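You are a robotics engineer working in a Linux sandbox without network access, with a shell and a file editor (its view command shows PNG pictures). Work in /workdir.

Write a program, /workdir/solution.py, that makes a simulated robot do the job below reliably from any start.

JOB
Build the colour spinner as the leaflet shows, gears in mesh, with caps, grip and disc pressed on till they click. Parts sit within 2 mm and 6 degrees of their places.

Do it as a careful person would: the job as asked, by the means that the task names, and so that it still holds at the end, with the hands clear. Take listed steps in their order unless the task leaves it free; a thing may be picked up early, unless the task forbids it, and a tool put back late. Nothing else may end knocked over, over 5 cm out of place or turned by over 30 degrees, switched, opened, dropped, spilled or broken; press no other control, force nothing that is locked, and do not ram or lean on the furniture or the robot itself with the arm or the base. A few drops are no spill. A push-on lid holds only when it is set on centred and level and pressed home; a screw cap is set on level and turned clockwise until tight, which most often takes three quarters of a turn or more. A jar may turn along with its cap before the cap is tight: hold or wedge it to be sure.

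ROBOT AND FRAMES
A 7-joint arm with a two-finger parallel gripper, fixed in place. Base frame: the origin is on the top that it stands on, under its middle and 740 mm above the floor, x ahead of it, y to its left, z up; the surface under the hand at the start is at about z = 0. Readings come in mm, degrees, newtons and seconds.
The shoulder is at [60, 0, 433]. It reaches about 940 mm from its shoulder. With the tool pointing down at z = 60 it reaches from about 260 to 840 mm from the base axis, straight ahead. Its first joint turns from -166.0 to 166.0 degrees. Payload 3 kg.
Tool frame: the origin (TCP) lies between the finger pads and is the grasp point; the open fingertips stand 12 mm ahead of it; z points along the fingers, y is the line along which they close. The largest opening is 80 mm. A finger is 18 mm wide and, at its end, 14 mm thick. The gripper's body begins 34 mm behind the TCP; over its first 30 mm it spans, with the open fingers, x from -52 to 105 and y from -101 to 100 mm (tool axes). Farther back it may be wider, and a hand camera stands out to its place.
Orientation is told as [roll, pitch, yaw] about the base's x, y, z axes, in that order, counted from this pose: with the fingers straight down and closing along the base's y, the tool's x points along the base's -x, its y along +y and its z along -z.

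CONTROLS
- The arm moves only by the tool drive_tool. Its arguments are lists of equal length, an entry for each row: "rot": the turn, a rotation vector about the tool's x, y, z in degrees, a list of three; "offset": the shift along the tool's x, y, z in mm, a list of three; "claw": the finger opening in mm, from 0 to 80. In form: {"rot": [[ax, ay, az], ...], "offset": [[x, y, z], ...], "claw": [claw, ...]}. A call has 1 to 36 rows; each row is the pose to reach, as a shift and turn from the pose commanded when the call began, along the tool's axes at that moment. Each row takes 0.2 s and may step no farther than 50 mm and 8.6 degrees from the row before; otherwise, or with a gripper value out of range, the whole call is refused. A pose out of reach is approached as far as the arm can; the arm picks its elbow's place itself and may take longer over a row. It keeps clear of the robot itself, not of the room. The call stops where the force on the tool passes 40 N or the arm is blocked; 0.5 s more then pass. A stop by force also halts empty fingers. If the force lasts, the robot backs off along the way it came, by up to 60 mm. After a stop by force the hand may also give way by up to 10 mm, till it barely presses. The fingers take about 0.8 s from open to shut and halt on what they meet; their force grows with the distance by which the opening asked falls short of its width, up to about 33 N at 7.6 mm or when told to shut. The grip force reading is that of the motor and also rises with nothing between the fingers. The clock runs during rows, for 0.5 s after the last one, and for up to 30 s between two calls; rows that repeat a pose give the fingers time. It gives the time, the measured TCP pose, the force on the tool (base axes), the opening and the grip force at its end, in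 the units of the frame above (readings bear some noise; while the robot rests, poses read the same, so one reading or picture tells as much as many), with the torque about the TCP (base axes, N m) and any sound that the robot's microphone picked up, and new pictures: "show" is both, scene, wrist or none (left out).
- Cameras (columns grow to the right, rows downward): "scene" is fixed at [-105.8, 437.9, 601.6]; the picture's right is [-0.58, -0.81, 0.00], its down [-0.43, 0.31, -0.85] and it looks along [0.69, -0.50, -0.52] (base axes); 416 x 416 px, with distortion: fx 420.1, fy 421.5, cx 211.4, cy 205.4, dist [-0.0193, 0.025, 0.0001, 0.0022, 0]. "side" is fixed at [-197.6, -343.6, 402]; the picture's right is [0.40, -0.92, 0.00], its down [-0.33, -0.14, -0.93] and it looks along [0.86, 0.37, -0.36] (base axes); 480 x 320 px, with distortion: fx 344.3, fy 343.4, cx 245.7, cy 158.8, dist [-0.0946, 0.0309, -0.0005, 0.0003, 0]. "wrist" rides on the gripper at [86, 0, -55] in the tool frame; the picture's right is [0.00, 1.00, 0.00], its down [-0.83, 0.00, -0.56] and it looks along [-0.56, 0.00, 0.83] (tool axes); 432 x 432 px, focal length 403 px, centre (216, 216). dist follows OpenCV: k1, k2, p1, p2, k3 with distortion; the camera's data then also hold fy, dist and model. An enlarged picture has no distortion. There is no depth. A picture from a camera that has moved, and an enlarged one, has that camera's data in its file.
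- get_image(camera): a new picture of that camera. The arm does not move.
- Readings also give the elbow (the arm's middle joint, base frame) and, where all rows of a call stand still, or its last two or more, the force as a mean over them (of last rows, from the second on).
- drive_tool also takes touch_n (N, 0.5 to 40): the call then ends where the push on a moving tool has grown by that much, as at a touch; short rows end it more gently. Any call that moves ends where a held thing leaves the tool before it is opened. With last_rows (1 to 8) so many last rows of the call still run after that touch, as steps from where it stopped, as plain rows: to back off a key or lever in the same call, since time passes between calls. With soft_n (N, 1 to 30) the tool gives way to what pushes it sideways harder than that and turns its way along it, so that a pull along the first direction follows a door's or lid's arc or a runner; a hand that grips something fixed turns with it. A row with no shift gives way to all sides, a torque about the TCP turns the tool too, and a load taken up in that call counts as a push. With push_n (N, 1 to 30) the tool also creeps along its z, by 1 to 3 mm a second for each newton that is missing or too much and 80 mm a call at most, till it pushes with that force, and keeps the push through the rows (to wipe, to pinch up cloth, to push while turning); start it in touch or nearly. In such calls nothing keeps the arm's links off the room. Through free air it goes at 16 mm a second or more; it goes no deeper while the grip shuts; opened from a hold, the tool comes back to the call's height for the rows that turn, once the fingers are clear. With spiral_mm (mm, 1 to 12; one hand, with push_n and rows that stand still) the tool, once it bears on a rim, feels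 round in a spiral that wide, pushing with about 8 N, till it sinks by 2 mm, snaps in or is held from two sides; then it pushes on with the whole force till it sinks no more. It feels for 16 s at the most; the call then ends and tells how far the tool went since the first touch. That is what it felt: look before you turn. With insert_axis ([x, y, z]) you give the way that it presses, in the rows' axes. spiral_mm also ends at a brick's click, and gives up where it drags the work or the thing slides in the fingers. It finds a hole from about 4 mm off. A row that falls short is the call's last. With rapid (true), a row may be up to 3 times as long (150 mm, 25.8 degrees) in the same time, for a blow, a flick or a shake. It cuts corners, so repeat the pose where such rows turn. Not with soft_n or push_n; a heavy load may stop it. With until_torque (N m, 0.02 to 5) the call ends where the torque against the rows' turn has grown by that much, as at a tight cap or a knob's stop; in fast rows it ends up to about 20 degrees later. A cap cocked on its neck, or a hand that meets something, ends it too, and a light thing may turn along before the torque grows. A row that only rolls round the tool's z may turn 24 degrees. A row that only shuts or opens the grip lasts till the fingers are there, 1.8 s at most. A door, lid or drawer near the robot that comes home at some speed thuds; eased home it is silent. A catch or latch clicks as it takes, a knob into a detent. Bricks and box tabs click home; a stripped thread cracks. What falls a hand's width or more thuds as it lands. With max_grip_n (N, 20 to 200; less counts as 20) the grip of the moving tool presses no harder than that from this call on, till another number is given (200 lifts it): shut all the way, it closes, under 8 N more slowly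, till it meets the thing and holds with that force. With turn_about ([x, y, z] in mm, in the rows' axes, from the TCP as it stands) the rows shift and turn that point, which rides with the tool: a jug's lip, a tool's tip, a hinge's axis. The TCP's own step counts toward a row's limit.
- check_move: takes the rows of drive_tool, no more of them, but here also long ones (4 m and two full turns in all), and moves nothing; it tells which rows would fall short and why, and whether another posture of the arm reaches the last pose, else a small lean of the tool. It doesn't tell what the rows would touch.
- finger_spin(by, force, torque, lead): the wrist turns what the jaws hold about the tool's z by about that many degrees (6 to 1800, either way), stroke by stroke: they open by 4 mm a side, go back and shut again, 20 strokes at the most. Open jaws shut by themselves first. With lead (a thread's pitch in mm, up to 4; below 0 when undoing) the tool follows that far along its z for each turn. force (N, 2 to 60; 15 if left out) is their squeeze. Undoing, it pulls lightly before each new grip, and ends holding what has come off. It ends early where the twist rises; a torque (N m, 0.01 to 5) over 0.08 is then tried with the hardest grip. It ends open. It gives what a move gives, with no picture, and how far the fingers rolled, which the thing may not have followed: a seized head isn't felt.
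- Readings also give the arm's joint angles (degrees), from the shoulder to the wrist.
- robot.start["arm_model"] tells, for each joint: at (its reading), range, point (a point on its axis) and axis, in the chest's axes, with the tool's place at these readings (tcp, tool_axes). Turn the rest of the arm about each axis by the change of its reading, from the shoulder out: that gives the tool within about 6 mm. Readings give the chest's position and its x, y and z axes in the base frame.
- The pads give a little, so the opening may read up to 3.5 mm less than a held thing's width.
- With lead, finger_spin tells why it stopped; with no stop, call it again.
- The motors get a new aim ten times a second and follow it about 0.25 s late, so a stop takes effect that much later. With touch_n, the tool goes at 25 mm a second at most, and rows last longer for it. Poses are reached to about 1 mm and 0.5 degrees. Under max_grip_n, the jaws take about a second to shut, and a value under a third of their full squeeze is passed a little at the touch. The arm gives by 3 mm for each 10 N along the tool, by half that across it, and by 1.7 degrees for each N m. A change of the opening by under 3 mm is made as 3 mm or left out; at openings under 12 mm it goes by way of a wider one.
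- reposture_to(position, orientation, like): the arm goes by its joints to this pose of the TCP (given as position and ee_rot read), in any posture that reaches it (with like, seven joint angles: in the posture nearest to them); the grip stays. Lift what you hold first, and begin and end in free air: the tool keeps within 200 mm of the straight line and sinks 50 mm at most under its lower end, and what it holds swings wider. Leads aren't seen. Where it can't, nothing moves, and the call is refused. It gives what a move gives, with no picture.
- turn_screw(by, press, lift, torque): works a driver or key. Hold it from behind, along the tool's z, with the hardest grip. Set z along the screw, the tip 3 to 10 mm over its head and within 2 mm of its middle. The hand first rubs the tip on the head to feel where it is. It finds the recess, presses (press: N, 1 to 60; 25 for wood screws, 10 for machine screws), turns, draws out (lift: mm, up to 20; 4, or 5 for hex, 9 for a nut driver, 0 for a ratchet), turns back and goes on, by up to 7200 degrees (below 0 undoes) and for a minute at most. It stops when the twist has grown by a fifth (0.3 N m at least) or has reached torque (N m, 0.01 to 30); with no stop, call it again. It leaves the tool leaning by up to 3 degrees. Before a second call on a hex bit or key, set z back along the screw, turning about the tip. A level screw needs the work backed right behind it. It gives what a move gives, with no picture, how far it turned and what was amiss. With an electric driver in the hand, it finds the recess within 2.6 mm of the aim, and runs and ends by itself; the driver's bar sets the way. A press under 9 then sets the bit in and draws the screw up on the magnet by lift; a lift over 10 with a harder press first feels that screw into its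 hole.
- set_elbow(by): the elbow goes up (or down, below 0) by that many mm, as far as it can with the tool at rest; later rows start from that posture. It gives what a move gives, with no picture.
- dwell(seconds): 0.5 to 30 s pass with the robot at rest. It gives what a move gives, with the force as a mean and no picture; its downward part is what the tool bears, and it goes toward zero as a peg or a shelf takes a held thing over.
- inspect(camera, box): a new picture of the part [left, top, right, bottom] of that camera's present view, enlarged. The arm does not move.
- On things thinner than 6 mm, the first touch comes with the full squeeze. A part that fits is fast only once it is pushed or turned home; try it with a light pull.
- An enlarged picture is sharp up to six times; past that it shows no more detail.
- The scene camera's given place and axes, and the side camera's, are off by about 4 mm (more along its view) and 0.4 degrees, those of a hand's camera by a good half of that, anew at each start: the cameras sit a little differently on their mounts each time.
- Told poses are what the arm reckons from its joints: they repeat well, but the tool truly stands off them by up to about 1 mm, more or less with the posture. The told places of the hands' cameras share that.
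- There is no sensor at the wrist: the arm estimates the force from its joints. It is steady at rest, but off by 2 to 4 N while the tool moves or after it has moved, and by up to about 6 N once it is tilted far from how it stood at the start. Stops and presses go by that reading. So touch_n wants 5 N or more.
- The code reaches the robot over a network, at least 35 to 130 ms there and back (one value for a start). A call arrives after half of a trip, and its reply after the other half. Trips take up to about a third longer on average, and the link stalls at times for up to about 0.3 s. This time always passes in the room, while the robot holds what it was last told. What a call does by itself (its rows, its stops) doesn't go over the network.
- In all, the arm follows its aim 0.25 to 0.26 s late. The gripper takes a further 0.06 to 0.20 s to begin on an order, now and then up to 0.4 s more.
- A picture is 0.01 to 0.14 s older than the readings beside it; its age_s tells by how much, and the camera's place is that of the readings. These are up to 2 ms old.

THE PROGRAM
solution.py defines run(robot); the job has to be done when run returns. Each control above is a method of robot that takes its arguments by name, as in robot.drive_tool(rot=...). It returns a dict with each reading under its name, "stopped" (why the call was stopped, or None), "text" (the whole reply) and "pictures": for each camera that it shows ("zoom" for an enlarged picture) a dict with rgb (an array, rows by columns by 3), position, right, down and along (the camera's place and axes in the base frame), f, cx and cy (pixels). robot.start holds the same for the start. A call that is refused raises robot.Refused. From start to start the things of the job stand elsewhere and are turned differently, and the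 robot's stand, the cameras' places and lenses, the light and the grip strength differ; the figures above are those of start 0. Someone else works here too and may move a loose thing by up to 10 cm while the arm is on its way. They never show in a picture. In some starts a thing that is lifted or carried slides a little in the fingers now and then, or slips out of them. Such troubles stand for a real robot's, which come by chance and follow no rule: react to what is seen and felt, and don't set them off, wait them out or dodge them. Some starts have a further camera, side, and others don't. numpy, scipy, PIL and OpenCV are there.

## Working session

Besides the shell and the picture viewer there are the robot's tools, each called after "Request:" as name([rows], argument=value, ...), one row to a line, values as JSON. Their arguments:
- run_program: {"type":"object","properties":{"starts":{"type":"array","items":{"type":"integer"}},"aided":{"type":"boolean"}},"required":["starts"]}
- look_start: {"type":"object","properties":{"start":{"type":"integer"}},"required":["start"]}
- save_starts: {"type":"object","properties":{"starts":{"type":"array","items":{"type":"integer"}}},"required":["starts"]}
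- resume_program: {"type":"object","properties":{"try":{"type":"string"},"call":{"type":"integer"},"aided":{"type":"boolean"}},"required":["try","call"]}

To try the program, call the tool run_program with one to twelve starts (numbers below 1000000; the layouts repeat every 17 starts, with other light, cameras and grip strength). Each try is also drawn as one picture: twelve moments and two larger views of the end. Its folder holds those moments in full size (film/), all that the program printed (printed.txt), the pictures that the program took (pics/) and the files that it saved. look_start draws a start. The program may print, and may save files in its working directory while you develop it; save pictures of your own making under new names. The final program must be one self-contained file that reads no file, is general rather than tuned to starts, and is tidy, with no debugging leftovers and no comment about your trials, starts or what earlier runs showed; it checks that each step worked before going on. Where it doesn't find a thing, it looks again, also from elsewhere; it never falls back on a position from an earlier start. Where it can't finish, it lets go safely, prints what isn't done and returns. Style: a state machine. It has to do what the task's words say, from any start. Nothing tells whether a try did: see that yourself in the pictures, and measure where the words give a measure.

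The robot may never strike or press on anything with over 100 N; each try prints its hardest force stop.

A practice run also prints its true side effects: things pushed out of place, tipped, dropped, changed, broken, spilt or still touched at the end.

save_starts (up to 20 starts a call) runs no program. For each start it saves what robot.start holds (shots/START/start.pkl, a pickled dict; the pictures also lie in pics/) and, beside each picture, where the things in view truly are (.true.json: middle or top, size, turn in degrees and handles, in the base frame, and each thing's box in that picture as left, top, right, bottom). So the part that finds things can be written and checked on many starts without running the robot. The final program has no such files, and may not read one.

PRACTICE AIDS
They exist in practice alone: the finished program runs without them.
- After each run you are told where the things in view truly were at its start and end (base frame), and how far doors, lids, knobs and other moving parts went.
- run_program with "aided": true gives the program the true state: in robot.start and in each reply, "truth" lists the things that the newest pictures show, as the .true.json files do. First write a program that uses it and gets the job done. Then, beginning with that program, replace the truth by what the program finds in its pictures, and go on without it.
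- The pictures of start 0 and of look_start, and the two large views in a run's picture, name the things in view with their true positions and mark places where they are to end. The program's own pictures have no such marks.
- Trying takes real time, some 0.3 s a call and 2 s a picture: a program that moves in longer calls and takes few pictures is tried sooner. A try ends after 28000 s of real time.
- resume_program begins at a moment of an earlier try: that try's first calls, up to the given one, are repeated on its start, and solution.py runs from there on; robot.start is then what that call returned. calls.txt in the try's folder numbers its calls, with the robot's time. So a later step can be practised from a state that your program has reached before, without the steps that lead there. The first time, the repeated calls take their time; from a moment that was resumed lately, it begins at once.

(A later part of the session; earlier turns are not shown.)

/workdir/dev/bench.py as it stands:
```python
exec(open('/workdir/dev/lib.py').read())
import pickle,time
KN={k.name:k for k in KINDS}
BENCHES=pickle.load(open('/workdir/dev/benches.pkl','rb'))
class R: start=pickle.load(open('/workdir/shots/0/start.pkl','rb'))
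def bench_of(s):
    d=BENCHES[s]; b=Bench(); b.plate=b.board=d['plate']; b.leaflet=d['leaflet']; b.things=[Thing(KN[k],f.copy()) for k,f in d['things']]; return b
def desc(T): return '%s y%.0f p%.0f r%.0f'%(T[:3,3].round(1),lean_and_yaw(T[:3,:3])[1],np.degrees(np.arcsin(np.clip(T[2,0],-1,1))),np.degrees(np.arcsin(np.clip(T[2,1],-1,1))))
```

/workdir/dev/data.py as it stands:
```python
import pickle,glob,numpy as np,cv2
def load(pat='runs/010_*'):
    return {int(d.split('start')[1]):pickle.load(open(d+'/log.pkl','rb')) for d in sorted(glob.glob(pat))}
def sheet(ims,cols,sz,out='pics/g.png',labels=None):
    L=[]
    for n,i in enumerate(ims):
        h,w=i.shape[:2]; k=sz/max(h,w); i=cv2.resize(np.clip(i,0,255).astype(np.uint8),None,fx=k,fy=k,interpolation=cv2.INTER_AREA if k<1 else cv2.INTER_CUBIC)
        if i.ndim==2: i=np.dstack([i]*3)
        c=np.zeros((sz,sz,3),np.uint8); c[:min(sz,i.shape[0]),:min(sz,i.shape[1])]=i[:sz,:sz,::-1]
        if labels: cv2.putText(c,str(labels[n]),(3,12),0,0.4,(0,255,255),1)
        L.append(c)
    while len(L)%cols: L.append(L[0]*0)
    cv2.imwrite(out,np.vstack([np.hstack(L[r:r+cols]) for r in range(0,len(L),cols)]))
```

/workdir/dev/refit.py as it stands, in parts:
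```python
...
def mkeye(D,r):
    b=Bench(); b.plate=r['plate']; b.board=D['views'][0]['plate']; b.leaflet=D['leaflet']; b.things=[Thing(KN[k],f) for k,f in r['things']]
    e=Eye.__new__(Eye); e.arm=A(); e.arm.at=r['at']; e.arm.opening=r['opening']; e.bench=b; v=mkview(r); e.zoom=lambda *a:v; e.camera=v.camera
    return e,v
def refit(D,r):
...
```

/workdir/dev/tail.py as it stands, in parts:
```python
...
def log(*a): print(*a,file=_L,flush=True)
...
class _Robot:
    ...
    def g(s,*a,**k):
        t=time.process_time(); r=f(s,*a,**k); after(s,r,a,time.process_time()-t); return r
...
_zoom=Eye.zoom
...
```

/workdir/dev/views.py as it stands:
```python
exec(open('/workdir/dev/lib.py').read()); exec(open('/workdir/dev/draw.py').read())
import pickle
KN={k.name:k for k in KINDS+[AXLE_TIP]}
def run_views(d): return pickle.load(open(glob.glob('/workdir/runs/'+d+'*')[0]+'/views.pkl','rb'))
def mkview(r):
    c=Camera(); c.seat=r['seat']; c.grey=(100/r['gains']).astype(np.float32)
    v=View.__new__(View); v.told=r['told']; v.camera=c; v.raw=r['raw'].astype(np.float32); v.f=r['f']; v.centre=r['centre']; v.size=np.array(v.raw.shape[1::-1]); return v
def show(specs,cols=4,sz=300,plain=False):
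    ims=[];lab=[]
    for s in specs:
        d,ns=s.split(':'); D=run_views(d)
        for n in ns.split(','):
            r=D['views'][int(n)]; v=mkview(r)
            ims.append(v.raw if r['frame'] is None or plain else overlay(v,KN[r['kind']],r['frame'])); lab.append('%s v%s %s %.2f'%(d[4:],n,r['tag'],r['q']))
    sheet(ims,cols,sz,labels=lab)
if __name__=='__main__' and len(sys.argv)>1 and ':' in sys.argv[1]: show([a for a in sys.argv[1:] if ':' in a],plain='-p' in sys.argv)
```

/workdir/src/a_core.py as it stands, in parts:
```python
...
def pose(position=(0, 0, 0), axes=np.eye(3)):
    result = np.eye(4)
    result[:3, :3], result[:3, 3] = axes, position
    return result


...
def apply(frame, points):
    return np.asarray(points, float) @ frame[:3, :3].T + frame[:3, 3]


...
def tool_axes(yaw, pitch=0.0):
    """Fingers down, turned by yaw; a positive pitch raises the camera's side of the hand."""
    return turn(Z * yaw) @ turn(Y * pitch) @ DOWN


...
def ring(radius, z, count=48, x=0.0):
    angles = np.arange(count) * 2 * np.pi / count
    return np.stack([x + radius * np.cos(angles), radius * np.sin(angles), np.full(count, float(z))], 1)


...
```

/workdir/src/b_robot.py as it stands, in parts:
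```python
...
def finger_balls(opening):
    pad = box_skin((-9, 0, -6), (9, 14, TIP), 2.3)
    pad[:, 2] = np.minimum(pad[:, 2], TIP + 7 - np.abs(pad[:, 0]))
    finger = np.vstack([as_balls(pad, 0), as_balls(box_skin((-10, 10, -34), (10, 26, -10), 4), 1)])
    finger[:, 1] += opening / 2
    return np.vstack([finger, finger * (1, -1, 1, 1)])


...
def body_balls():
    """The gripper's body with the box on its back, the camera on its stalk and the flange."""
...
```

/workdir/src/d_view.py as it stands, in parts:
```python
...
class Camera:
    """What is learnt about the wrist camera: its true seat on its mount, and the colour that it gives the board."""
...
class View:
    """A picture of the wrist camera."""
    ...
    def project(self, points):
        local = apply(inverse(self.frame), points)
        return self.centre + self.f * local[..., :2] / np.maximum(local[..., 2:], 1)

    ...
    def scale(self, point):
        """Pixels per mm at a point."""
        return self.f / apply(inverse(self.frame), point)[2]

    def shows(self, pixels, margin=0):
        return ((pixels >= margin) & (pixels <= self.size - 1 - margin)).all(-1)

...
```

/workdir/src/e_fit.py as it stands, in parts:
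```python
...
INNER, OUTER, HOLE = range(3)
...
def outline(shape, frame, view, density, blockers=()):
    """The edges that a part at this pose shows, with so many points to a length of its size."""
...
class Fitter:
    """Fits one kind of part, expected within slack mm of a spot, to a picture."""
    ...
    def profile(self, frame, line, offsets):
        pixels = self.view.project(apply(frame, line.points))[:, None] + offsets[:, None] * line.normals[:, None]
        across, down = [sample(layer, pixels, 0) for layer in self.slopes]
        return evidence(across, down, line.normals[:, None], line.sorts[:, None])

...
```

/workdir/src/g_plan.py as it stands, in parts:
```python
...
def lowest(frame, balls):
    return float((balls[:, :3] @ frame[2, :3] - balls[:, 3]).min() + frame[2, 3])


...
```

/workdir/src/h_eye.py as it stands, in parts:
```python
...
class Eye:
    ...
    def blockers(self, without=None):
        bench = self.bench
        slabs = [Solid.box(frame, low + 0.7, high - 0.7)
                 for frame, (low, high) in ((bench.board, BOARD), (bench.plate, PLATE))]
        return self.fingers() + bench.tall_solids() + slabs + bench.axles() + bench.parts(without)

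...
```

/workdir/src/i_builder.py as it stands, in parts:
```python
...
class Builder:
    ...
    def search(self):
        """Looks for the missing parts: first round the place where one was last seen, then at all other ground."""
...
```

```bash
cd /workdir; python3 dev/an.py 30 -q; for s in 0 1 2 3 4 5 6 7; do echo == $s; grep DROP runs/030_start$s/log.txt | sed 's/  */ /g; s/DROP//' | cut -c1-130; done
```

```text
030_start4 #983 t1256 cpu265 fkuS_.agcLS_.agcLS_.agcLS_.agcLS_.agcLS_.agcLS_.aLS_::aNaNaNagcDagcD:agcDagcD:agcLS!F
030_start6 #865 t1038 cpu162 ku_.agcLS_...agcLS_.agcLS_agcDagcciv_.:agcLS_agcD::agcD:agcLS!F
030_start5 #603 t784 cpu157 fku_.agcLS_.agcLS_...agcLS_agcDagcD.agcLS_.agcLS_::agcD:agcLS_aagcD::F
030_start1 #445 t794 cpu259 fku_agcLS_aaaagcD.agcLS_.agcLS_..agcLS_aNaNaNaNaNaaNaNaNaNaNaNaNaNaaNaaNaNaF
030_start2 #676 t941 cpu206 fku_agcLS_agcD.agcLS_agcciv_.aagcLS_.agcLS_.agcLS_.agcLS_.agcLS_:agcLS_::agcLS_agcD:agcLS_a:F
030_start3 #387 t671 cpu205 ku_agcLS_agcDagcD.agcLS_.aLS_agcLS_aNaNaNaNaNaNaaNaNaNaNaNaNaNaNaNaNaNaF
030_start0 #866 t1074 cpu166 ku_.aLS_.agcLS_..agcLS_..agcLS_.agcLS_agccDagcD:::agcLS_agcD:agcLS!F
030_start7 #532 t686 cpu130 ku_.agcLS_.agcLS_a.a.agcLS_.agcLS_..:::agcD:agcLS_a:F
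== 0
  blue gear from [-173.8 -10.4 111.7] to ['[-217.3 -13.2 21.5] tilt0']
  yellow gear from [118.3 42. 102.3] to ['[174.2 74.6 16.5] tilt19']
  crank gear from [ 44.8 9.6 146.2] to ['[108.4 29. 29.5] tilt12']
  axle cap from [-18.6 1.5 120.9] to ['[ -4. -100.2 18.5] tilt90']
  crank grip from [-169.1 -43.1 130.7] to ['[-142.1 -65.9 19.5] tilt90']
  colour disc from [-54.3 7.4 135.4] to ['[-100.6 -35.8 23.5] tilt166']
== 1
  tall pinion from [-29.7 -63.8 115.3] to ['[-38. -32.4 28.4] tilt85']
  short spacer from [-127.7 -37. 108.1] to ['[-156.5 -55.7 16.4] tilt0']
  blue gear from [-76.1 6.4 122.1] to ['[-109.3 6.3 26.4] tilt12']
  yellow gear from [ 3.3 14.7 137.1] to ['[22.6 79.4 9.4] tilt178']
== 2
  tall pinion from [-53.9 -3.9 148.6] to ['[-131.3 0.4 22.4] tilt103']
  short spacer from [-19.6 0.2 121. ] to ['[-13.3 -10.9 26.4] tilt0']
  medium spacer from [ 6.9 4.2 138.5] to ['[62.3 16. 31.4] tilt0']
  yellow gear from [219.8 17. 108.7] to ['[257.9 22.3 24.4] tilt9']
  long spacer from [-65.5 -12.7 146.6] to ['[-128.4 -28. 26.4] tilt0']
  crank gear from [ 46.5 5.6 149.6] to ['[104.5 38.2 29.4] tilt14']
  axle cap from [-34.9 -45.5 105.7] to ['[-39.8 -70.1 18.4] tilt0']
  axle cap from [ 6.1 -20.2 125.2] to ['[ 40.1 -49.9 18.4] tilt0']
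  crank grip from [ 56. -102.5 75.2] to ['[ 54.8 -101.3 19.4] tilt90']
  colour disc from [-54.4 7.4 135.4] to ['[-91.8 -24.9 24.4] tilt18']
== 3
  tall pinion from [-53.9 -3.9 148.6] to ['[-72.2 -84.8 22.3] tilt103']
  short spacer from [-154.2 -36.2 99.2] to ['[-196.2 -66.6 16.3] tilt0']
  blue gear from [-157.5 -11.5 113. ] to ['[-212.1 41.3 21.3] tilt180']
== 4
  short spacer from [-19.6 0.1 121. ] to ['[-29.2 3.4 26. ] tilt0']
  blue gear from [-22. 6. 129.5] to ['[ 32. 110.3 9. ] tilt0']
  medium spacer from [112.3 -27.4 103.6] to ['[183.3 -40.9 21. ] tilt0']
  yellow gear from [137.9 14.3 111.5] to ['[199.7 10.5 26. ] tilt14']
  long spacer from [-136.3 -58.1 129.1] to ['[-169.6 -79.9 26. ] tilt0']
  crank gear from [139. 38.2 109.4] to ['[147.9 42.9 24. ] tilt0']
  colour disc from [-54.4 7.4 135.4] to ['[-113. 29. 17.] tilt180']
== 5
  short spacer from [-178.5 -77.3 97.6] to ['[-178.3 -74.3 15.4] tilt0']
  blue gear from [-87.3 1.9 120.3] to ['[-128.7 -12.9 20.4] tilt0']
  long spacer from [ 49.9 0.3 158. ] to ['[ -29.2 -101.1 18.4] tilt90']
  crank gear from [ 99.4 39.1 115.4] to ['[115. 48.2 23.4] tilt0']
  axle cap from [-36.8 -38.5 109.9] to ['[ -55.2 -108.8 17.4] tilt0']
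  crank grip from [109.3 -95. 71.1] to ['[183.1 -98.8 18.4] tilt90']
== 6
  short spacer from [-46.5 -12.9 117.4] to ['[-99.6 -43.6 15.8] tilt0']
  yellow gear from [ 4.9 19. 129.3] to ['[64.4 31.7 30.8] tilt0']
  long spacer from [-22.8 -23.4 147.7] to ['[-52.2 -81.8 18.8] tilt90']
  axle cap from [ 16. 1.6 131. ] to ['[-45.1 -75.8 17.8] tilt90']
  colour disc from [-54.3 7.4 135.4] to ['[-109.8 -29.4 20.8] tilt168']
== 7
  short spacer from [-253.1 -93.8 92.1] to ['[-271.3 -119.9 16.8] tilt0']
  blue gear from [-101. 4.6 121.1] to ['[-164.2 -9.4 25.8] tilt10']
  yellow gear from [206.2 42.3 94.3] to ['[249.8 32. 24.8] tilt8']
  long spacer from [-161.8 -86.3 121.5] to ['[-196.8 -116.9 26.8] tilt0']
  colour disc from [-64.3 -6.3 129.5] to ['[-95.6 -53.7 22.8] tilt13']
```

```bash
cd /workdir && python3 - <<'E'
import re,glob,cv2,json,numpy as np
src=''.join(open(f).read() for f in sorted(glob.glob('/workdir/src/*.py'))); exec(src)
T={0:(596,-25,24),4:(492,365,18),6:(606,-30,22),1:(272,-478,10),3:(484,-509,22)}
rows=[]
for s,c in T.items():
    fs=sorted(glob.glob('runs/030_start%d/pics/*_wrist.png'%s)+glob.glob('runs/030_start%d/pics/*_zoom.png'%s),key=lambda f:int(f.split('/')[-1].split('_')[0]))
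    L=open('runs/030_start%d/log.txt'%s).read(); n=int(re.findall(r'> LOST #(\d+)',L)[-1]); got=[]
    for f in fs:
        if int(f.split('/')[-1].split('_')[0])<n: continue
        j=json.load(open(f[:-4]+'.json')); j['rgb']=cv2.imread(f); v=View(j,Camera()); p=v.project(np.array(c,float)); r=45*v.scale(np.array(c,float))
        if v.shows(p,r*0.7): got.append((-v.scale(np.array(c,float)),f,cv2.warpAffine(j['rgb'],np.array([[120/r,0,120-p[0]*120/r],[0,120/r,120-p[1]*120/r]]),(240,240))))
    got.sort(key=lambda g:g[0]); ims=[g[2] for g in got[::max(1,len(got)//5)][:5]]; ims+=[np.zeros((240,240,3),np.uint8)]*(5-len(ims)); rows.append(np.hstack(ims))
cv2.imwrite('/tmp/flip.png',np.vstack(rows))
E
```

```text
(no output)
```

View /tmp/flip.png

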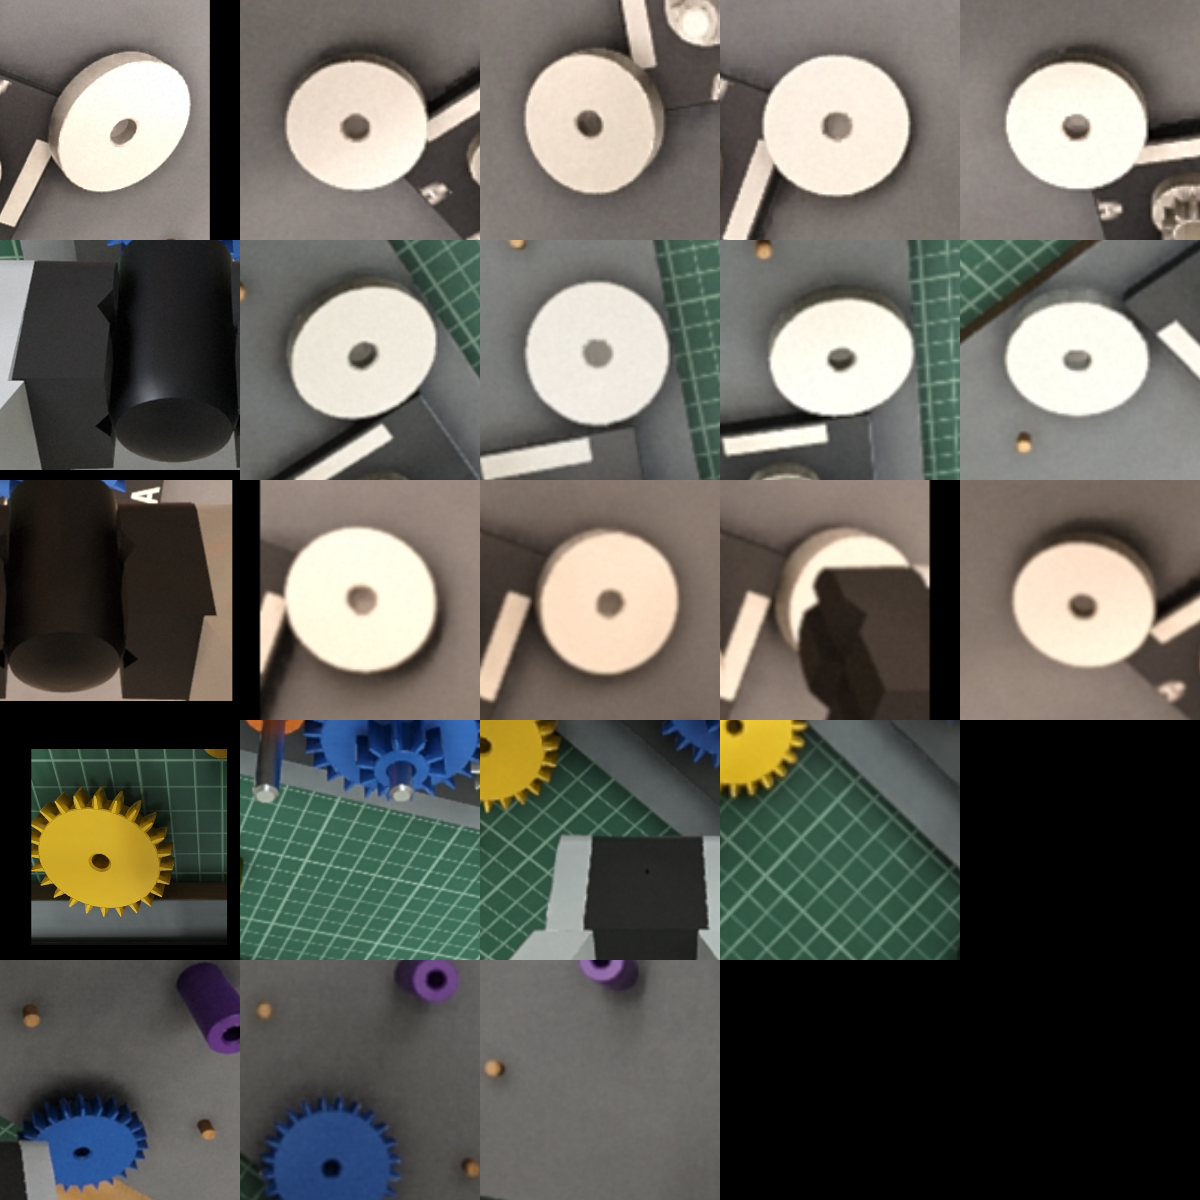

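```bash
cd /workdir && cat dev/lib.py dev/t_rand.py; cat dev/draw.py; nproc
```

```text
import sys,glob,os
for _f in sorted(glob.glob('/workdir/src/*.py')):
    exec(compile(open(_f).read(),_f,'exec'))
sys.path.insert(0,'/workdir/dev')
from data import *
np.set_printoptions(precision=2,suppress=True,linewidth=170)

def angle_between(a,b): return float(np.linalg.norm(swing(a,b)))
exec(open('/workdir/dev/bench.py').read())
LAY=pickle.load(open('/workdir/dev/layouts.pkl','rb'))
def real_bench(s):
    P,Lf,th=LAY[s]; b=Bench(); b.plate=b.board=P; b.leaflet=Lf; b.things=[Thing(KN[k],f.copy()) for k,f in th]; return b
def rand_bench(seed):
    if seed<17: return real_bench(seed)
    rg=np.random.default_rng(seed); b=Bench(); P=b.plate=b.board=LAY[rg.integers(17)][0]
    s=rg.integers(17); b.leaflet=P@inverse(LAY[s][0])@LAY[s][1]
    for kind in KINDS:
        for n in range(kind.count):
            for _ in range(500):
                P0,_l,th=LAY[rg.integers(17)]; c=[f for k,f in th if k==kind.name]; c.sort(key=lambda f:(inverse(P0)@f)[0,3]); F=inverse(P0)@c[n]; sh=kind.shape
                m=apply(F,sh.middle); fixed=kind in (COLOUR_DISC,YELLOW_GEAR)
                if not fixed: m[:2]+=rg.uniform(-25,25,2)
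                lying=F[2,2]<.5 or (sh.lies and rg.random()<.06)
                w=apply(P,m); lv=b.support(w)
                if lv>P[2,3]+15 or (b.support(w,sh.radius*.8)!=b.support(w,-sh.radius*.8)) or m[1]<-182: continue
                ax=turn(Z*rg.uniform(0,360))@(turn(Y*sh.lies[0]) if lying else np.eye(3))
                fr=centred(sh,np.r_[w[:2],lv+(sh.lies[1] if lying else sh.height/2)],ax)
                bl=moved_balls(shifted(fr,Z),sh.balls)
                if not fixed and (clearance(bl,b.obstacles())<6 or clearance(bl,[b.tall_solids()[-1]])<14 or clearance(bl,b.parts())<18 or clearance(bl,[Solid.box(np.eye(4),(-300,-131,-10),(150,217,102))])<0): continue
                if not fixed and any(gap(w,apply(P,q))<sh.size+42 for q in ((-110,-97,0),(260,10,0))): continue
                b.things.append(Thing(kind,fr)); break
            else: raise Exception(kind.name)
    return b
def sim(s):
    b=rand_bench(s); arm=Arm(R); pl=Planner(arm,b); out=[]; T0=time.process_time(); notes=[]
    stat=Counter()
    def route(goal,balls,solids):
        used=['d']
        for n in ('joint_crossing','arc_crossing','lifted_crossing'):
            setattr(pl,n,lambda *a,n=n,**k:(k or used.append(n[0]),getattr(Planner,n)(pl,*a,**k))[1])
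        r=next(pl.routes(goal,balls,solids),None); stat[used[-1] if r else 'none']+=1
        if r:
            stat['rows']+=len(r); P=[arm.aim]+r
            assert max(distance_between(x,y) for x,y in zip(P,P[1:]))<49 and max(turn_between(x,y) for x,y in zip(P,P[1:]))<8.5
            arm.joints=arm.kinematics.solve(goal)
        return r
    for st in STEPS:
        th=min(b.loose(st.kind),key=lambda t:gap(t.middle,b.plate[:3,3])); p=None; tag=''; m0=apply(inverse(b.plate),th.middle).round(); w0=th.middle.round()
        for n in range(10):
            g=pl.taking(th,st)
            if g is None: tag+='?'; break
            if pl.sight_room(g.hover,th.middle)<=7:
                tag+='v' if any(pl.viewpoint(th.middle,d,np.arange(0,360,30),(34,20,45,5,55,65)) for d in (190,260,340)) else 'V'
            if route(g.hover,hand_balls(round(g.opening)),b.solids()) is None: tag+='r'; pl.failed.append(g.hover); continue
            arm.aim=g.hover
            if g.stroke is not None: th.frame=shifted(th.frame,g.stroke*.95); th.frame=shifted(th.frame,Z*(b.support(th.middle)-lowest(th.frame,th.kind.shape.balls))); tag+='N'; continue
            held=pinched(th.kind.shape,inverse(g.tool)@th.frame)
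            p=pl.fitting(th,held,st) or pl.setting_down(th,held,st)
            if not p: tag+='P'; break
            if route(p.hover,hand_balls(20),b.solids(th)) is None: tag+='R'
            arm.aim=p.hover; F=p.tool@held
            if p.final: th.frame=F; tag+='.'; break
            th.frame=settled(th.kind.shape,F); tag+='D'
        bad=not tag.endswith('.') or any(c in tag for c in 'VrR')
        if bad: notes.append('%s board%s base%s tilt%.0f'%(th.kind.name,m0[:2],w0[:2],angle_between(th.frame[:3,2],Z)))
        th.frame=spun(b.seat(st)[0],heading((inverse(b.plate)@th.frame)[:,0]) if not th.kind.shape.cranked else 0); th.step=st; out.append(tag); pl.failed.clear()
    return '%s %s %s %.0fs %s'%('BAD' if notes else 'ok ',s,' '.join(out),time.process_time()-T0,'; '.join(notes))+' '+str(dict(stat))
if __name__=='__main__':
    from multiprocessing import Pool
    a=sys.argv[1:]; seeds=range(*map(int,a[0].split('-'))) if '-' in a[0] else list(map(int,a))
    for l in Pool(2).imap(sim,seeds): print(l,flush=True)
def overlay(view,kind,frame,blockers=(),text=''):
    im=np.clip(view.raw,0,255).astype(np.uint8).copy()
    l=outline(kind.shape,frame,view,25,blockers)
    for p,o in zip(view.project(apply(frame,l.points)),l.sorts):
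        cv2.circle(im,(int(p[0]*16),int(p[1]*16)),16,[(0,255,255),(255,0,255),(255,255,255)][o],-1,cv2.LINE_AA,4)
    if text: cv2.putText(im,text,(4,424),0,0.7,(255,255,255),2)
    return im
2
```

```bash
cd /workdir && cat > /tmp/lim.py <<'E'
exec(open('/workdir/dev/lib.py').read())
# height of the pads' centre that the hand needs at each pitch: fingers, body
for p in (-50,-45,-40,-35,-30,-25,-20,30,40,45,50,55,60,65,70,75):
    t=pose(axes=tool_axes(0,p))@pose(-3*Z)
    print(p,'fingers %.1f body %.1f'%(-lowest(t,finger_balls(52)),-lowest(t,body_balls())))
E
python3 /tmp/lim.py
```

```text
-50 fingers 11.4 body 45.1
-45 fingers 11.3 body 36.0
-40 fingers 11.2 body 26.5
-35 fingers 11.2 body 16.9
-30 fingers 11.2 body 7.2
-25 fingers 11.0 body -2.6
-20 fingers 10.8 body -12.3
30 fingers 11.2 body -14.3
40 fingers 11.2 body -1.9
45 fingers 11.3 body 4.4
50 fingers 11.4 body 10.7
55 fingers 11.4 body 16.9
60 fingers 11.3 body 23.0
65 fingers 11.1 body 29.0
70 fingers 10.9 body 34.8
75 fingers 10.5 body 40.3
```

```bash
cd /workdir && grep -n "def sheet" -A12 dev/data.py; python3 dev/views.py 029_start135:87,88,89,90,91,94,95,96,102,104,112,93
```

```text
4:def sheet(ims,cols,sz,out='pics/g.png',labels=None):
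5-    L=[]
6-    for n,i in enumerate(ims):
7-        h,w=i.shape[:2]; k=sz/max(h,w); i=cv2.resize(np.clip(i,0,255).astype(np.uint8),None,fx=k,fy=k,interpolation=cv2.INTER_AREA if k<1 else cv2.INTER_CUBIC)
8-        if i.ndim==2: i=np.dstack([i]*3)
9-        c=np.zeros((sz,sz,3),np.uint8); c[:min(sz,i.shape[0]),:min(sz,i.shape[1])]=i[:sz,:sz,::-1]
10-        if labels: cv2.putText(c,str(labels[n]),(3,12),0,0.4,(0,255,255),1)
11-        L.append(c)
12-    while len(L)%cols: L.append(L[0]*0)
13-    cv2.imwrite(out,np.vstack([np.hstack(L[r:r+cols]) for r in range(0,len(L),cols)]))
```

View /workdir/pics/g.png

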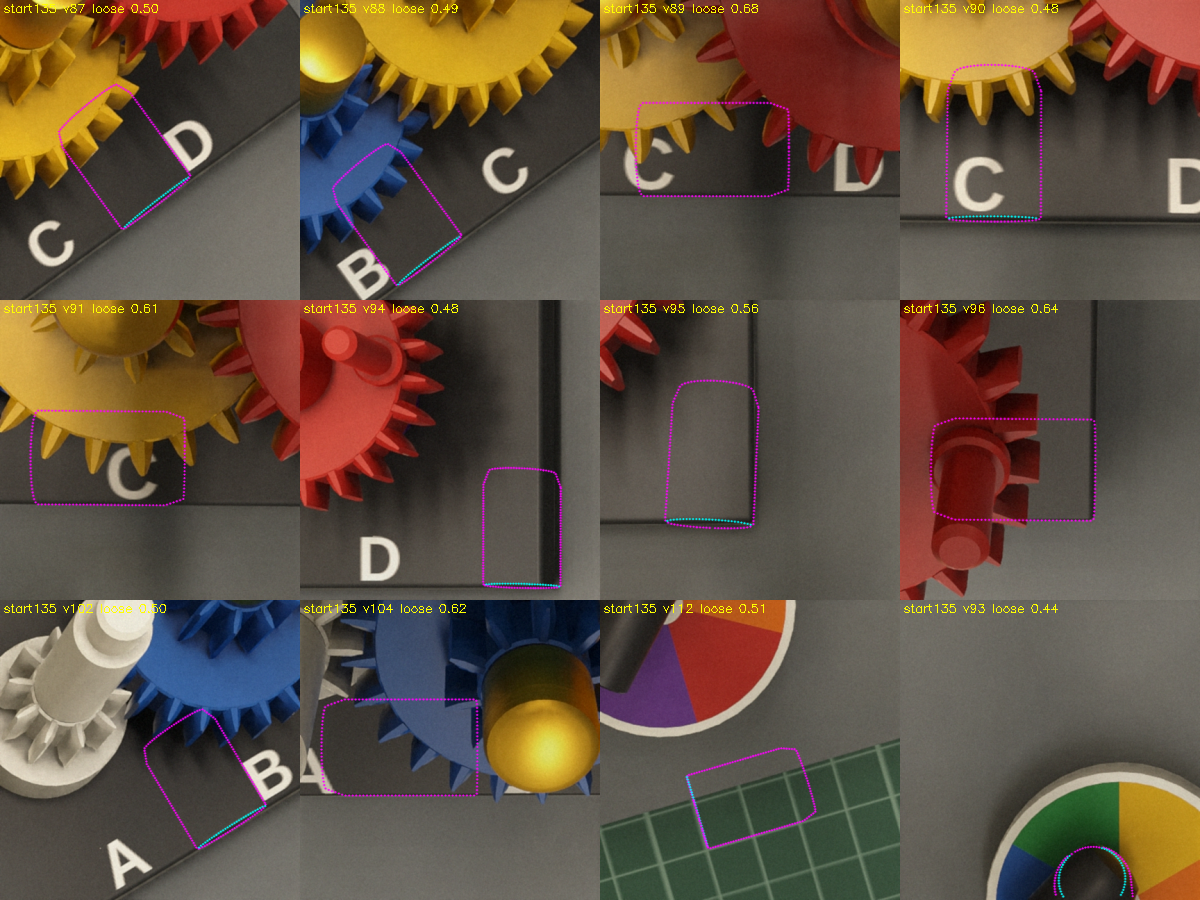

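```bash
cd /workdir && cat dev/refit.py; cat dev/bench.py | head -20; ls -d runs/*/views.pkl | wc -l; du -sh runs; df -h /workdir | tail -1
```

```text
exec(open("/workdir/dev/views.py").read().rsplit("\nif __n"+"ame__",1)[0])
class A: pass
def mkeye(D,r):
    b=Bench(); b.plate=r['plate']; b.board=D['views'][0]['plate']; b.leaflet=D['leaflet']; b.things=[Thing(KN[k],f) for k,f in r['things']]
    e=Eye.__new__(Eye); e.arm=A(); e.arm.at=r['at']; e.arm.opening=r['opening']; e.bench=b; v=mkview(r); e.zoom=lambda *a:v; e.camera=v.camera
    return e,v
def refit(D,r):
    e,v=mkeye(D,r); k=KN[r['kind']]
    near=min([t for t in e.bench.things if t.kind is k],key=lambda t:np.linalg.norm(t.middle-r.get('spot',apply(r['frame'],k.shape.middle))),default=None)
    if r['tag']=='loose': return v,e.fit_loose(k,r['spot'],r['slack'],near if r['slack']==8 else None)
    if r['tag']=='upright': near.frame=r['guess']; return v,e.fit_upright(near,r['rise'])
    if r['tag']=='held':
        q=[]; f0=Fitter.fit
        Fitter.fit=lambda *a,**kk:(q.append(f0(*a,**kk)),q[-1])[1]
        e.fit_held(near,r['guess']); Fitter.fit=f0; return v,q[-1]
if __name__=='__main__' and len(sys.argv)>1 and ':' in sys.argv[1]:
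    ims=[];lab=[]
    for s in sys.argv[1:]:
        d,ns=s.split(':'); D=run_views(d)
        for n in ns.split(','):
            r=D['views'][int(n)]; v,f=refit(D,r); k=KN[r['kind']]
            ims.append(overlay(v,k,f.frame)); lab.append('%s v%s %.2f>%.2f'%(d[4:],n,r['q'],f.quality)); print(lab[-1],apply(f.frame,k.shape.middle),f.frame[:3,2])
    sheet(ims,4,300,labels=lab)
exec(open('/workdir/dev/lib.py').read())
import pickle,time
KN={k.name:k for k in KINDS}
BENCHES=pickle.load(open('/workdir/dev/benches.pkl','rb'))
class R: start=pickle.load(open('/workdir/shots/0/start.pkl','rb'))
def bench_of(s):
    d=BENCHES[s]; b=Bench(); b.plate=b.board=d['plate']; b.leaflet=d['leaflet']; b.things=[Thing(KN[k],f.copy()) for k,f in d['things']]; return b
def desc(T): return '%s y%.0f p%.0f r%.0f'%(T[:3,3].round(1),lean_and_yaw(T[:3,:3])[1],np.degrees(np.arcsin(np.clip(T[2,0],-1,1))),np.degrees(np.arcsin(np.clip(T[2,1],-1,1))))
77
5.9G	runs
/dev/vda        252G  7.3G   74G   9% /
```

```bash
cd /workdir && cat > dev/t_bal.py <<'E'
exec(open("/workdir/dev/refit.py").read().rsplit("\nif __n"+"ame__",1)[0])
def one(d):
    D=run_views(d); out=[]
    for n,r in enumerate(D['views']):
        if r['tag']!='loose' or r['q']<0.45: continue
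        k=KN[r['kind']]
        if k.shape.radius>20 and r['q']>0.55: continue
        e,v=mkeye(D,r); m=apply(r['frame'],k.shape.middle)
        own=[t for t in e.bench.things if t.kind is k and np.linalg.norm(t.middle-r['spot'])<1]
        F=Fitter(v,k,m,1,e.blockers(own[0] if own and r['slack']==8 else None))
        line=outline(k.shape,r['frame'],v,25,F.blockers); full=outline(k.shape,r['frame'],v,25)
        if len(line.points)<20: continue
        ev=np.maximum(F.profile(r['frame'],line,np.array([-.08,0,.08])*F.scale)[0].max(1),0)
        o=line.sorts==OUTER
        bal=np.linalg.norm(ev[o]@line.normals[o])/max(ev[o].sum(),1e-6)
        # weakest half: evidence on the worst-facing side, per length of the full outline on that side
        fo=full.sorts==OUTER; ways=ring(1,0,16)[:,:2]
        side=min((ev[o]*np.maximum(line.normals[o]@w,0)).sum()/max(np.maximum(full.normals[fo]@w,0).sum(),1e-6) for w in ways)
        out.append((d,n,r['kind'],r['q'],bal,side,len(line.points)/len(full.points),r['slack']==8))
    return out
if __name__=='__main__':
    from multiprocessing import Pool
    ds=[p.split('/')[-2] for p in sorted(glob.glob('/workdir/runs/*/views.pkl')) if p.split('/')[-2]>='022']
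    R=sum(Pool(2).map(one,[d+'/../'+d for d in ds] and ds),[]); pickle.dump(R,open('/tmp/bal.pkl','wb')); print(len(R))
E
sed -i "s#glob.glob('/workdir/runs/'+d+'\*')\[0\]#sorted(glob.glob('/workdir/runs/'+d+'*'))[0]#" dev/views.py; time OMP_NUM_THREADS=1 python3 dev/t_bal.py && python3 - <<'E'
import pickle,numpy as np
R=pickle.load(open('/tmp/bal.pkl','rb'))
for loc in (False,True):
    S=[r for r in R if r[7]==loc]; print('locate' if loc else 'scan',len(S),np.histogram([r[5] for r in S],np.arange(0,.81,.05))[0])
for r in sorted(R,key=lambda r:r[5])[:60]: print('%s:%d %s q%.2f bal%.2f side%.2f vis%.2f %s'%r)
E
```

```text
829
scan 371 [ 8  7  2  0  3  2  3  1  3 21 10 24 32 38 53 66]
locate 458 [11  4  2  3  1  3  3  2  7  5  9 20 41 60 52 88]
024_start108:5 crank grip q0.47 bal0.78 side0.00 vis0.43 False
029_start135:89 crank grip q0.68 bal0.87 side0.00 vis0.43 True
030_start6:7 crank grip q0.49 bal0.75 side0.00 vis0.42 False
030_start6:46 long spacer q0.74 bal0.67 side0.00 vis0.31 True
029_start135:91 crank grip q0.61 bal0.90 side0.00 vis0.48 True
029_start135:118 crank grip q0.54 bal0.74 side0.00 vis0.73 True
029_start135:104 crank grip q0.62 bal0.85 side0.00 vis0.46 True
029_start135:90 crank grip q0.48 bal0.64 side0.00 vis0.68 True
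029_start135:103 crank grip q0.54 bal0.68 side0.00 vis0.72 True
029_start135:96 crank grip q0.64 bal0.71 side0.00 vis0.44 True
030_start2:65 axle cap q0.87 bal0.63 side0.01 vis0.36 True
029_start135:95 crank grip q0.56 bal0.69 side0.01 vis0.71 True
029_start135:112 crank grip q0.51 bal0.65 side0.01 vis0.71 False
029_start135:87 crank grip q0.50 bal0.64 side0.01 vis0.72 False
030_start4:37 short spacer q0.72 bal0.57 side0.01 vis0.60 True
022_start82:6 crank grip q0.57 bal0.85 side0.02 vis0.54 False
029_start135:88 crank grip q0.49 bal0.66 side0.02 vis0.68 False
029_start133:5 crank grip q0.56 bal0.80 side0.02 vis0.53 False
022_start81:5 crank grip q0.47 bal0.69 side0.03 vis0.84 False
029_start135:110 crank grip q0.47 bal0.65 side0.05 vis0.82 False
023_start102:6 medium spacer q0.56 bal0.94 side0.06 vis1.00 False
029_start135:94 crank grip q0.48 bal0.61 side0.07 vis1.00 False
030_start7:5 medium spacer q0.53 bal0.91 side0.07 vis1.00 False
024_start105:6 medium spacer q0.48 bal0.87 side0.07 vis1.00 False
029_start131:18 short spacer q0.55 bal0.74 side0.07 vis1.00 True
024_start107:7 crank grip q0.58 bal0.49 side0.08 vis0.81 False
029_start135:113 crank grip q0.51 bal0.49 side0.08 vis1.00 True
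029_start135:119 crank grip q0.47 bal0.44 side0.08 vis1.00 True
029_start135:114 crank grip q0.55 bal0.21 side0.10 vis1.00 True
022_start82:5 medium spacer q0.47 bal0.83 side0.10 vis1.00 False
024_start107:5 medium spacer q0.53 bal0.87 side0.12 vis1.00 False
029_start135:102 crank grip q0.50 bal0.45 side0.12 vis0.83 False
029_start135:115 crank grip q0.53 bal0.34 side0.12 vis1.00 True
029_start135:117 crank grip q0.45 bal0.12 side0.14 vis1.00 True
029_start135:116 crank grip q0.47 bal0.33 side0.16 vis1.00 True
024_start106:53 axle cap q0.67 bal0.32 side0.19 vis0.85 True
030_start4:84 axle cap q0.70 bal0.32 side0.19 vis0.86 True
022_start79:5 axle cap q0.66 bal0.30 side0.22 vis1.00 False
029_start138:11 axle cap q0.77 bal0.34 side0.23 vis0.76 False
029_start134:62 crank grip q0.72 bal0.16 side0.24 vis0.91 True
029_start130:5 axle cap q0.68 bal0.29 side0.24 vis1.00 False
023_start102:23 tall pinion q0.57 bal0.15 side0.25 vis1.00 True
022_start85:65 axle cap q0.75 bal0.27 side0.26 vis0.89 True
029_start140:54 axle cap q0.67 bal0.35 side0.27 vis0.88 True
024_start104:11 axle cap q0.77 bal0.32 side0.27 vis0.78 False
024_start109:5 short spacer q0.67 bal0.27 side0.29 vis1.00 False
029_start131:17 short spacer q0.52 bal0.14 side0.31 vis1.00 True
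030_start2:82 colour disc q0.52 bal0.19 side0.32 vis1.00 False
030_start7:4 short spacer q0.69 bal0.27 side0.32 vis1.00 False
029_start137:12 tall pinion q0.63 bal0.21 side0.32 vis1.00 True
029_start134:4 long spacer q0.67 bal0.24 side0.34 vis1.00 False
029_start139:49 axle cap q0.71 bal0.24 side0.34 vis1.00 True
030_start2:11 axle cap q0.73 bal0.25 side0.36 vis0.85 False
029_start138:58 crank grip q0.71 bal0.11 side0.38 vis1.00 True
029_start137:54 crank grip q0.59 bal0.14 side0.39 vis1.00 True
028_start120:54 crank grip q0.57 bal0.19 side0.41 vis1.00 True
022_start78:12 tall pinion q0.64 bal0.14 side0.42 vis1.00 True
024_start104:58 crank grip q0.70 bal0.06 side0.42 vis1.00 True
029_start134:1 blue gear q0.54 bal0.07 side0.43 vis1.00 False
030_start2:1 blue gear q0.53 bal0.05 side0.44 vis1.00 False
real	1m35.302s
user	2m57.757s
sys	0m3.028s
```

```bash
cd /workdir && python3 - <<'E'
import re,glob
for f in sorted(glob.glob('runs/02[49]_*/log.txt')):
    L=open(f).read().split('\n'); i=[n for n,l in enumerate(L) if 'APPROACH' in l and 'colour disc' in l]
    if not i: continue
    out=[]; z0=None
    for l in L[i[0]:]:
        m=re.search(r'plan fitting \[(.*?)\]',l)
        if m: p0=[float(x) for x in m[1].split()]; out=[]
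        m=re.search(r"#\d+ drive \{(.*?)\} t\d+ \[(.*?)\] F \[(.*?)\]",l)
        if m and 'touch_n\': 8' not in l:
            p=[float(x) for x in m[2].split(',')]; out.append('%s d(%.1f %.1f %.1f) F%s%s'%(m[1].replace("'",'').replace('_n','').replace(' ',''),p[0]-p0[0],p[1]-p0[1],p[2]-p0[2],m[3].split(',')[2],' SNAP'*('snap' in l)))
    print(f[9:17],' | '.join(out))
E
```

```text
start103 touch:16.0 d(0.9 -0.4 1.0) F 4.6 | push:30.0 d(1.0 -0.9 -0.4) F 30.6 SNAP
start104 touch:16.0 d(0.9 -0.2 0.6) F 6.5 | push:30.0 d(1.8 -0.2 -1.8) F 29.8 SNAP
start105 touch:16.0 d(0.2 0.2 0.8) F 5.4 | push:30.0 d(-0.1 -0.4 -2.6) F 28.7 SNAP
start106 touch:16.0 d(1.1 0.2 5.1) F 15.3 | touch:16.0 d(1.0 0.2 4.0) F 3.5 | push:30.0 d(1.6 0.3 3.0) F 31.1 | touch:40.0 d(1.6 0.3 3.3) F 2.2 | push:30.0,spiral_mm:2 d(1.2 -0.1 -2.1) F 1.2 SNAP
start107 touch:16.0 d(0.9 -0.5 5.2) F 2.4 | touch:16.0 d(1.1 -0.6 5.3) F 1.9 | push:10,spiral_mm:4 d(-1.9 -6.3 0.8) F -0.4 | touch:16.0 d(-1.6 -6.4 0.7) F 4.0 | push:30.0 d(-0.8 -6.7 -1.8) F 28.0 SNAP
start108 touch:16.0 d(-0.1 -0.9 1.0) F 6.4 | push:30.0 d(0.2 -0.8 -1.1) F 29.4 SNAP
start109 touch:16.0 d(0.7 0.7 4.6) F 1.0 | push:30.0 d(1.3 0.8 -2.3) F 30.6 SNAP
start110 touch:16.0 d(-0.3 -0.3 0.7) F 5.9 | push:30.0 d(-0.3 -0.4 -0.4) F 30.5 SNAP
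start128 touch:16.0 d(0.7 -0.1 1.1) F 4.9 | push:30.0 d(1.4 -0.3 -1.8) F 31.4 SNAP
start129 touch:16.0 d(0.2 -0.8 5.0) F 3.1 | touch:16.0 d(0.5 -0.9 5.1) F 2.1 | push:10,spiral_mm:4 d(-2.8 -1.1 1.0) F 3.0 | touch:16.0 d(-2.6 -1.1 0.9) F 4.9 | push:30.0 d(-1.9 -1.4 -1.3) F 28.5 SNAP
start130 touch:16.0 d(0.8 0.0 0.8) F 7.8 | push:30.0 d(1.0 0.0 -1.4) F 28.1 SNAP
start131 touch:16.0 d(1.5 0.7 5.7) F 3.8 | touch:16.0 d(2.0 0.5 5.9) F 2.5 | push:10,spiral_mm:4 d(1.1 0.5 1.1) F 1.1 | touch:16.0 d(1.2 0.4 0.9) F 5.4 | push:30.0 d(1.5 0.1 -1.7) F 29.9 SNAP
start132 touch:16.0 d(0.5 -0.7 0.7) F 4.2 | push:30.0 d(1.1 -0.5 -1.7) F 31.5 SNAP
start133 touch:16.0 d(-0.3 -1.4 5.2) F 4.4 | touch:16.0 d(-0.4 -1.5 5.1) F 1.4 | push:10,spiral_mm:4 d(-2.9 1.4 0.6) F 3.5 | touch:16.0 d(-2.9 1.2 0.5) F 6.0 | push:30.0 d(-2.5 0.6 -0.8) F 28.5 SNAP
start134 touch:16.0 d(-0.5 -0.4 0.2) F 2.2 | push:30.0 d(-0.8 -0.8 -3.6) F 29.9 SNAP
start137 touch:16.0 d(0.4 -1.4 5.0) F 2.9 | touch:16.0 d(0.5 -1.6 5.1) F 4.3 | push:10,spiral_mm:4 d(-3.4 -1.1 0.7) F 2.6 | touch:16.0 d(-3.4 -1.3 0.5) F 6.5 | push:30.0 d(-3.3 -1.8 -1.6) F 29.8 SNAP
start138 touch:16.0 d(0.7 0.7 5.3) F 1.4 | touch:16.0 d(0.9 0.7 5.4) F 1.3 | push:10,spiral_mm:4 d(2.2 -2.7 1.1) F 0.8 | touch:16.0 d(2.1 -2.7 0.9) F 4.2 | push:30.0 d(2.5 -2.6 -1.7) F 28.6 SNAP
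start139 touch:16.0 d(0.1 0.5 0.8) F 3.3 | push:30.0 d(-0.1 -0.1 -1.6) F 29.9 SNAP
start140 touch:16.0 d(0.2 -0.1 3.1) F -3.6 SNAP
```

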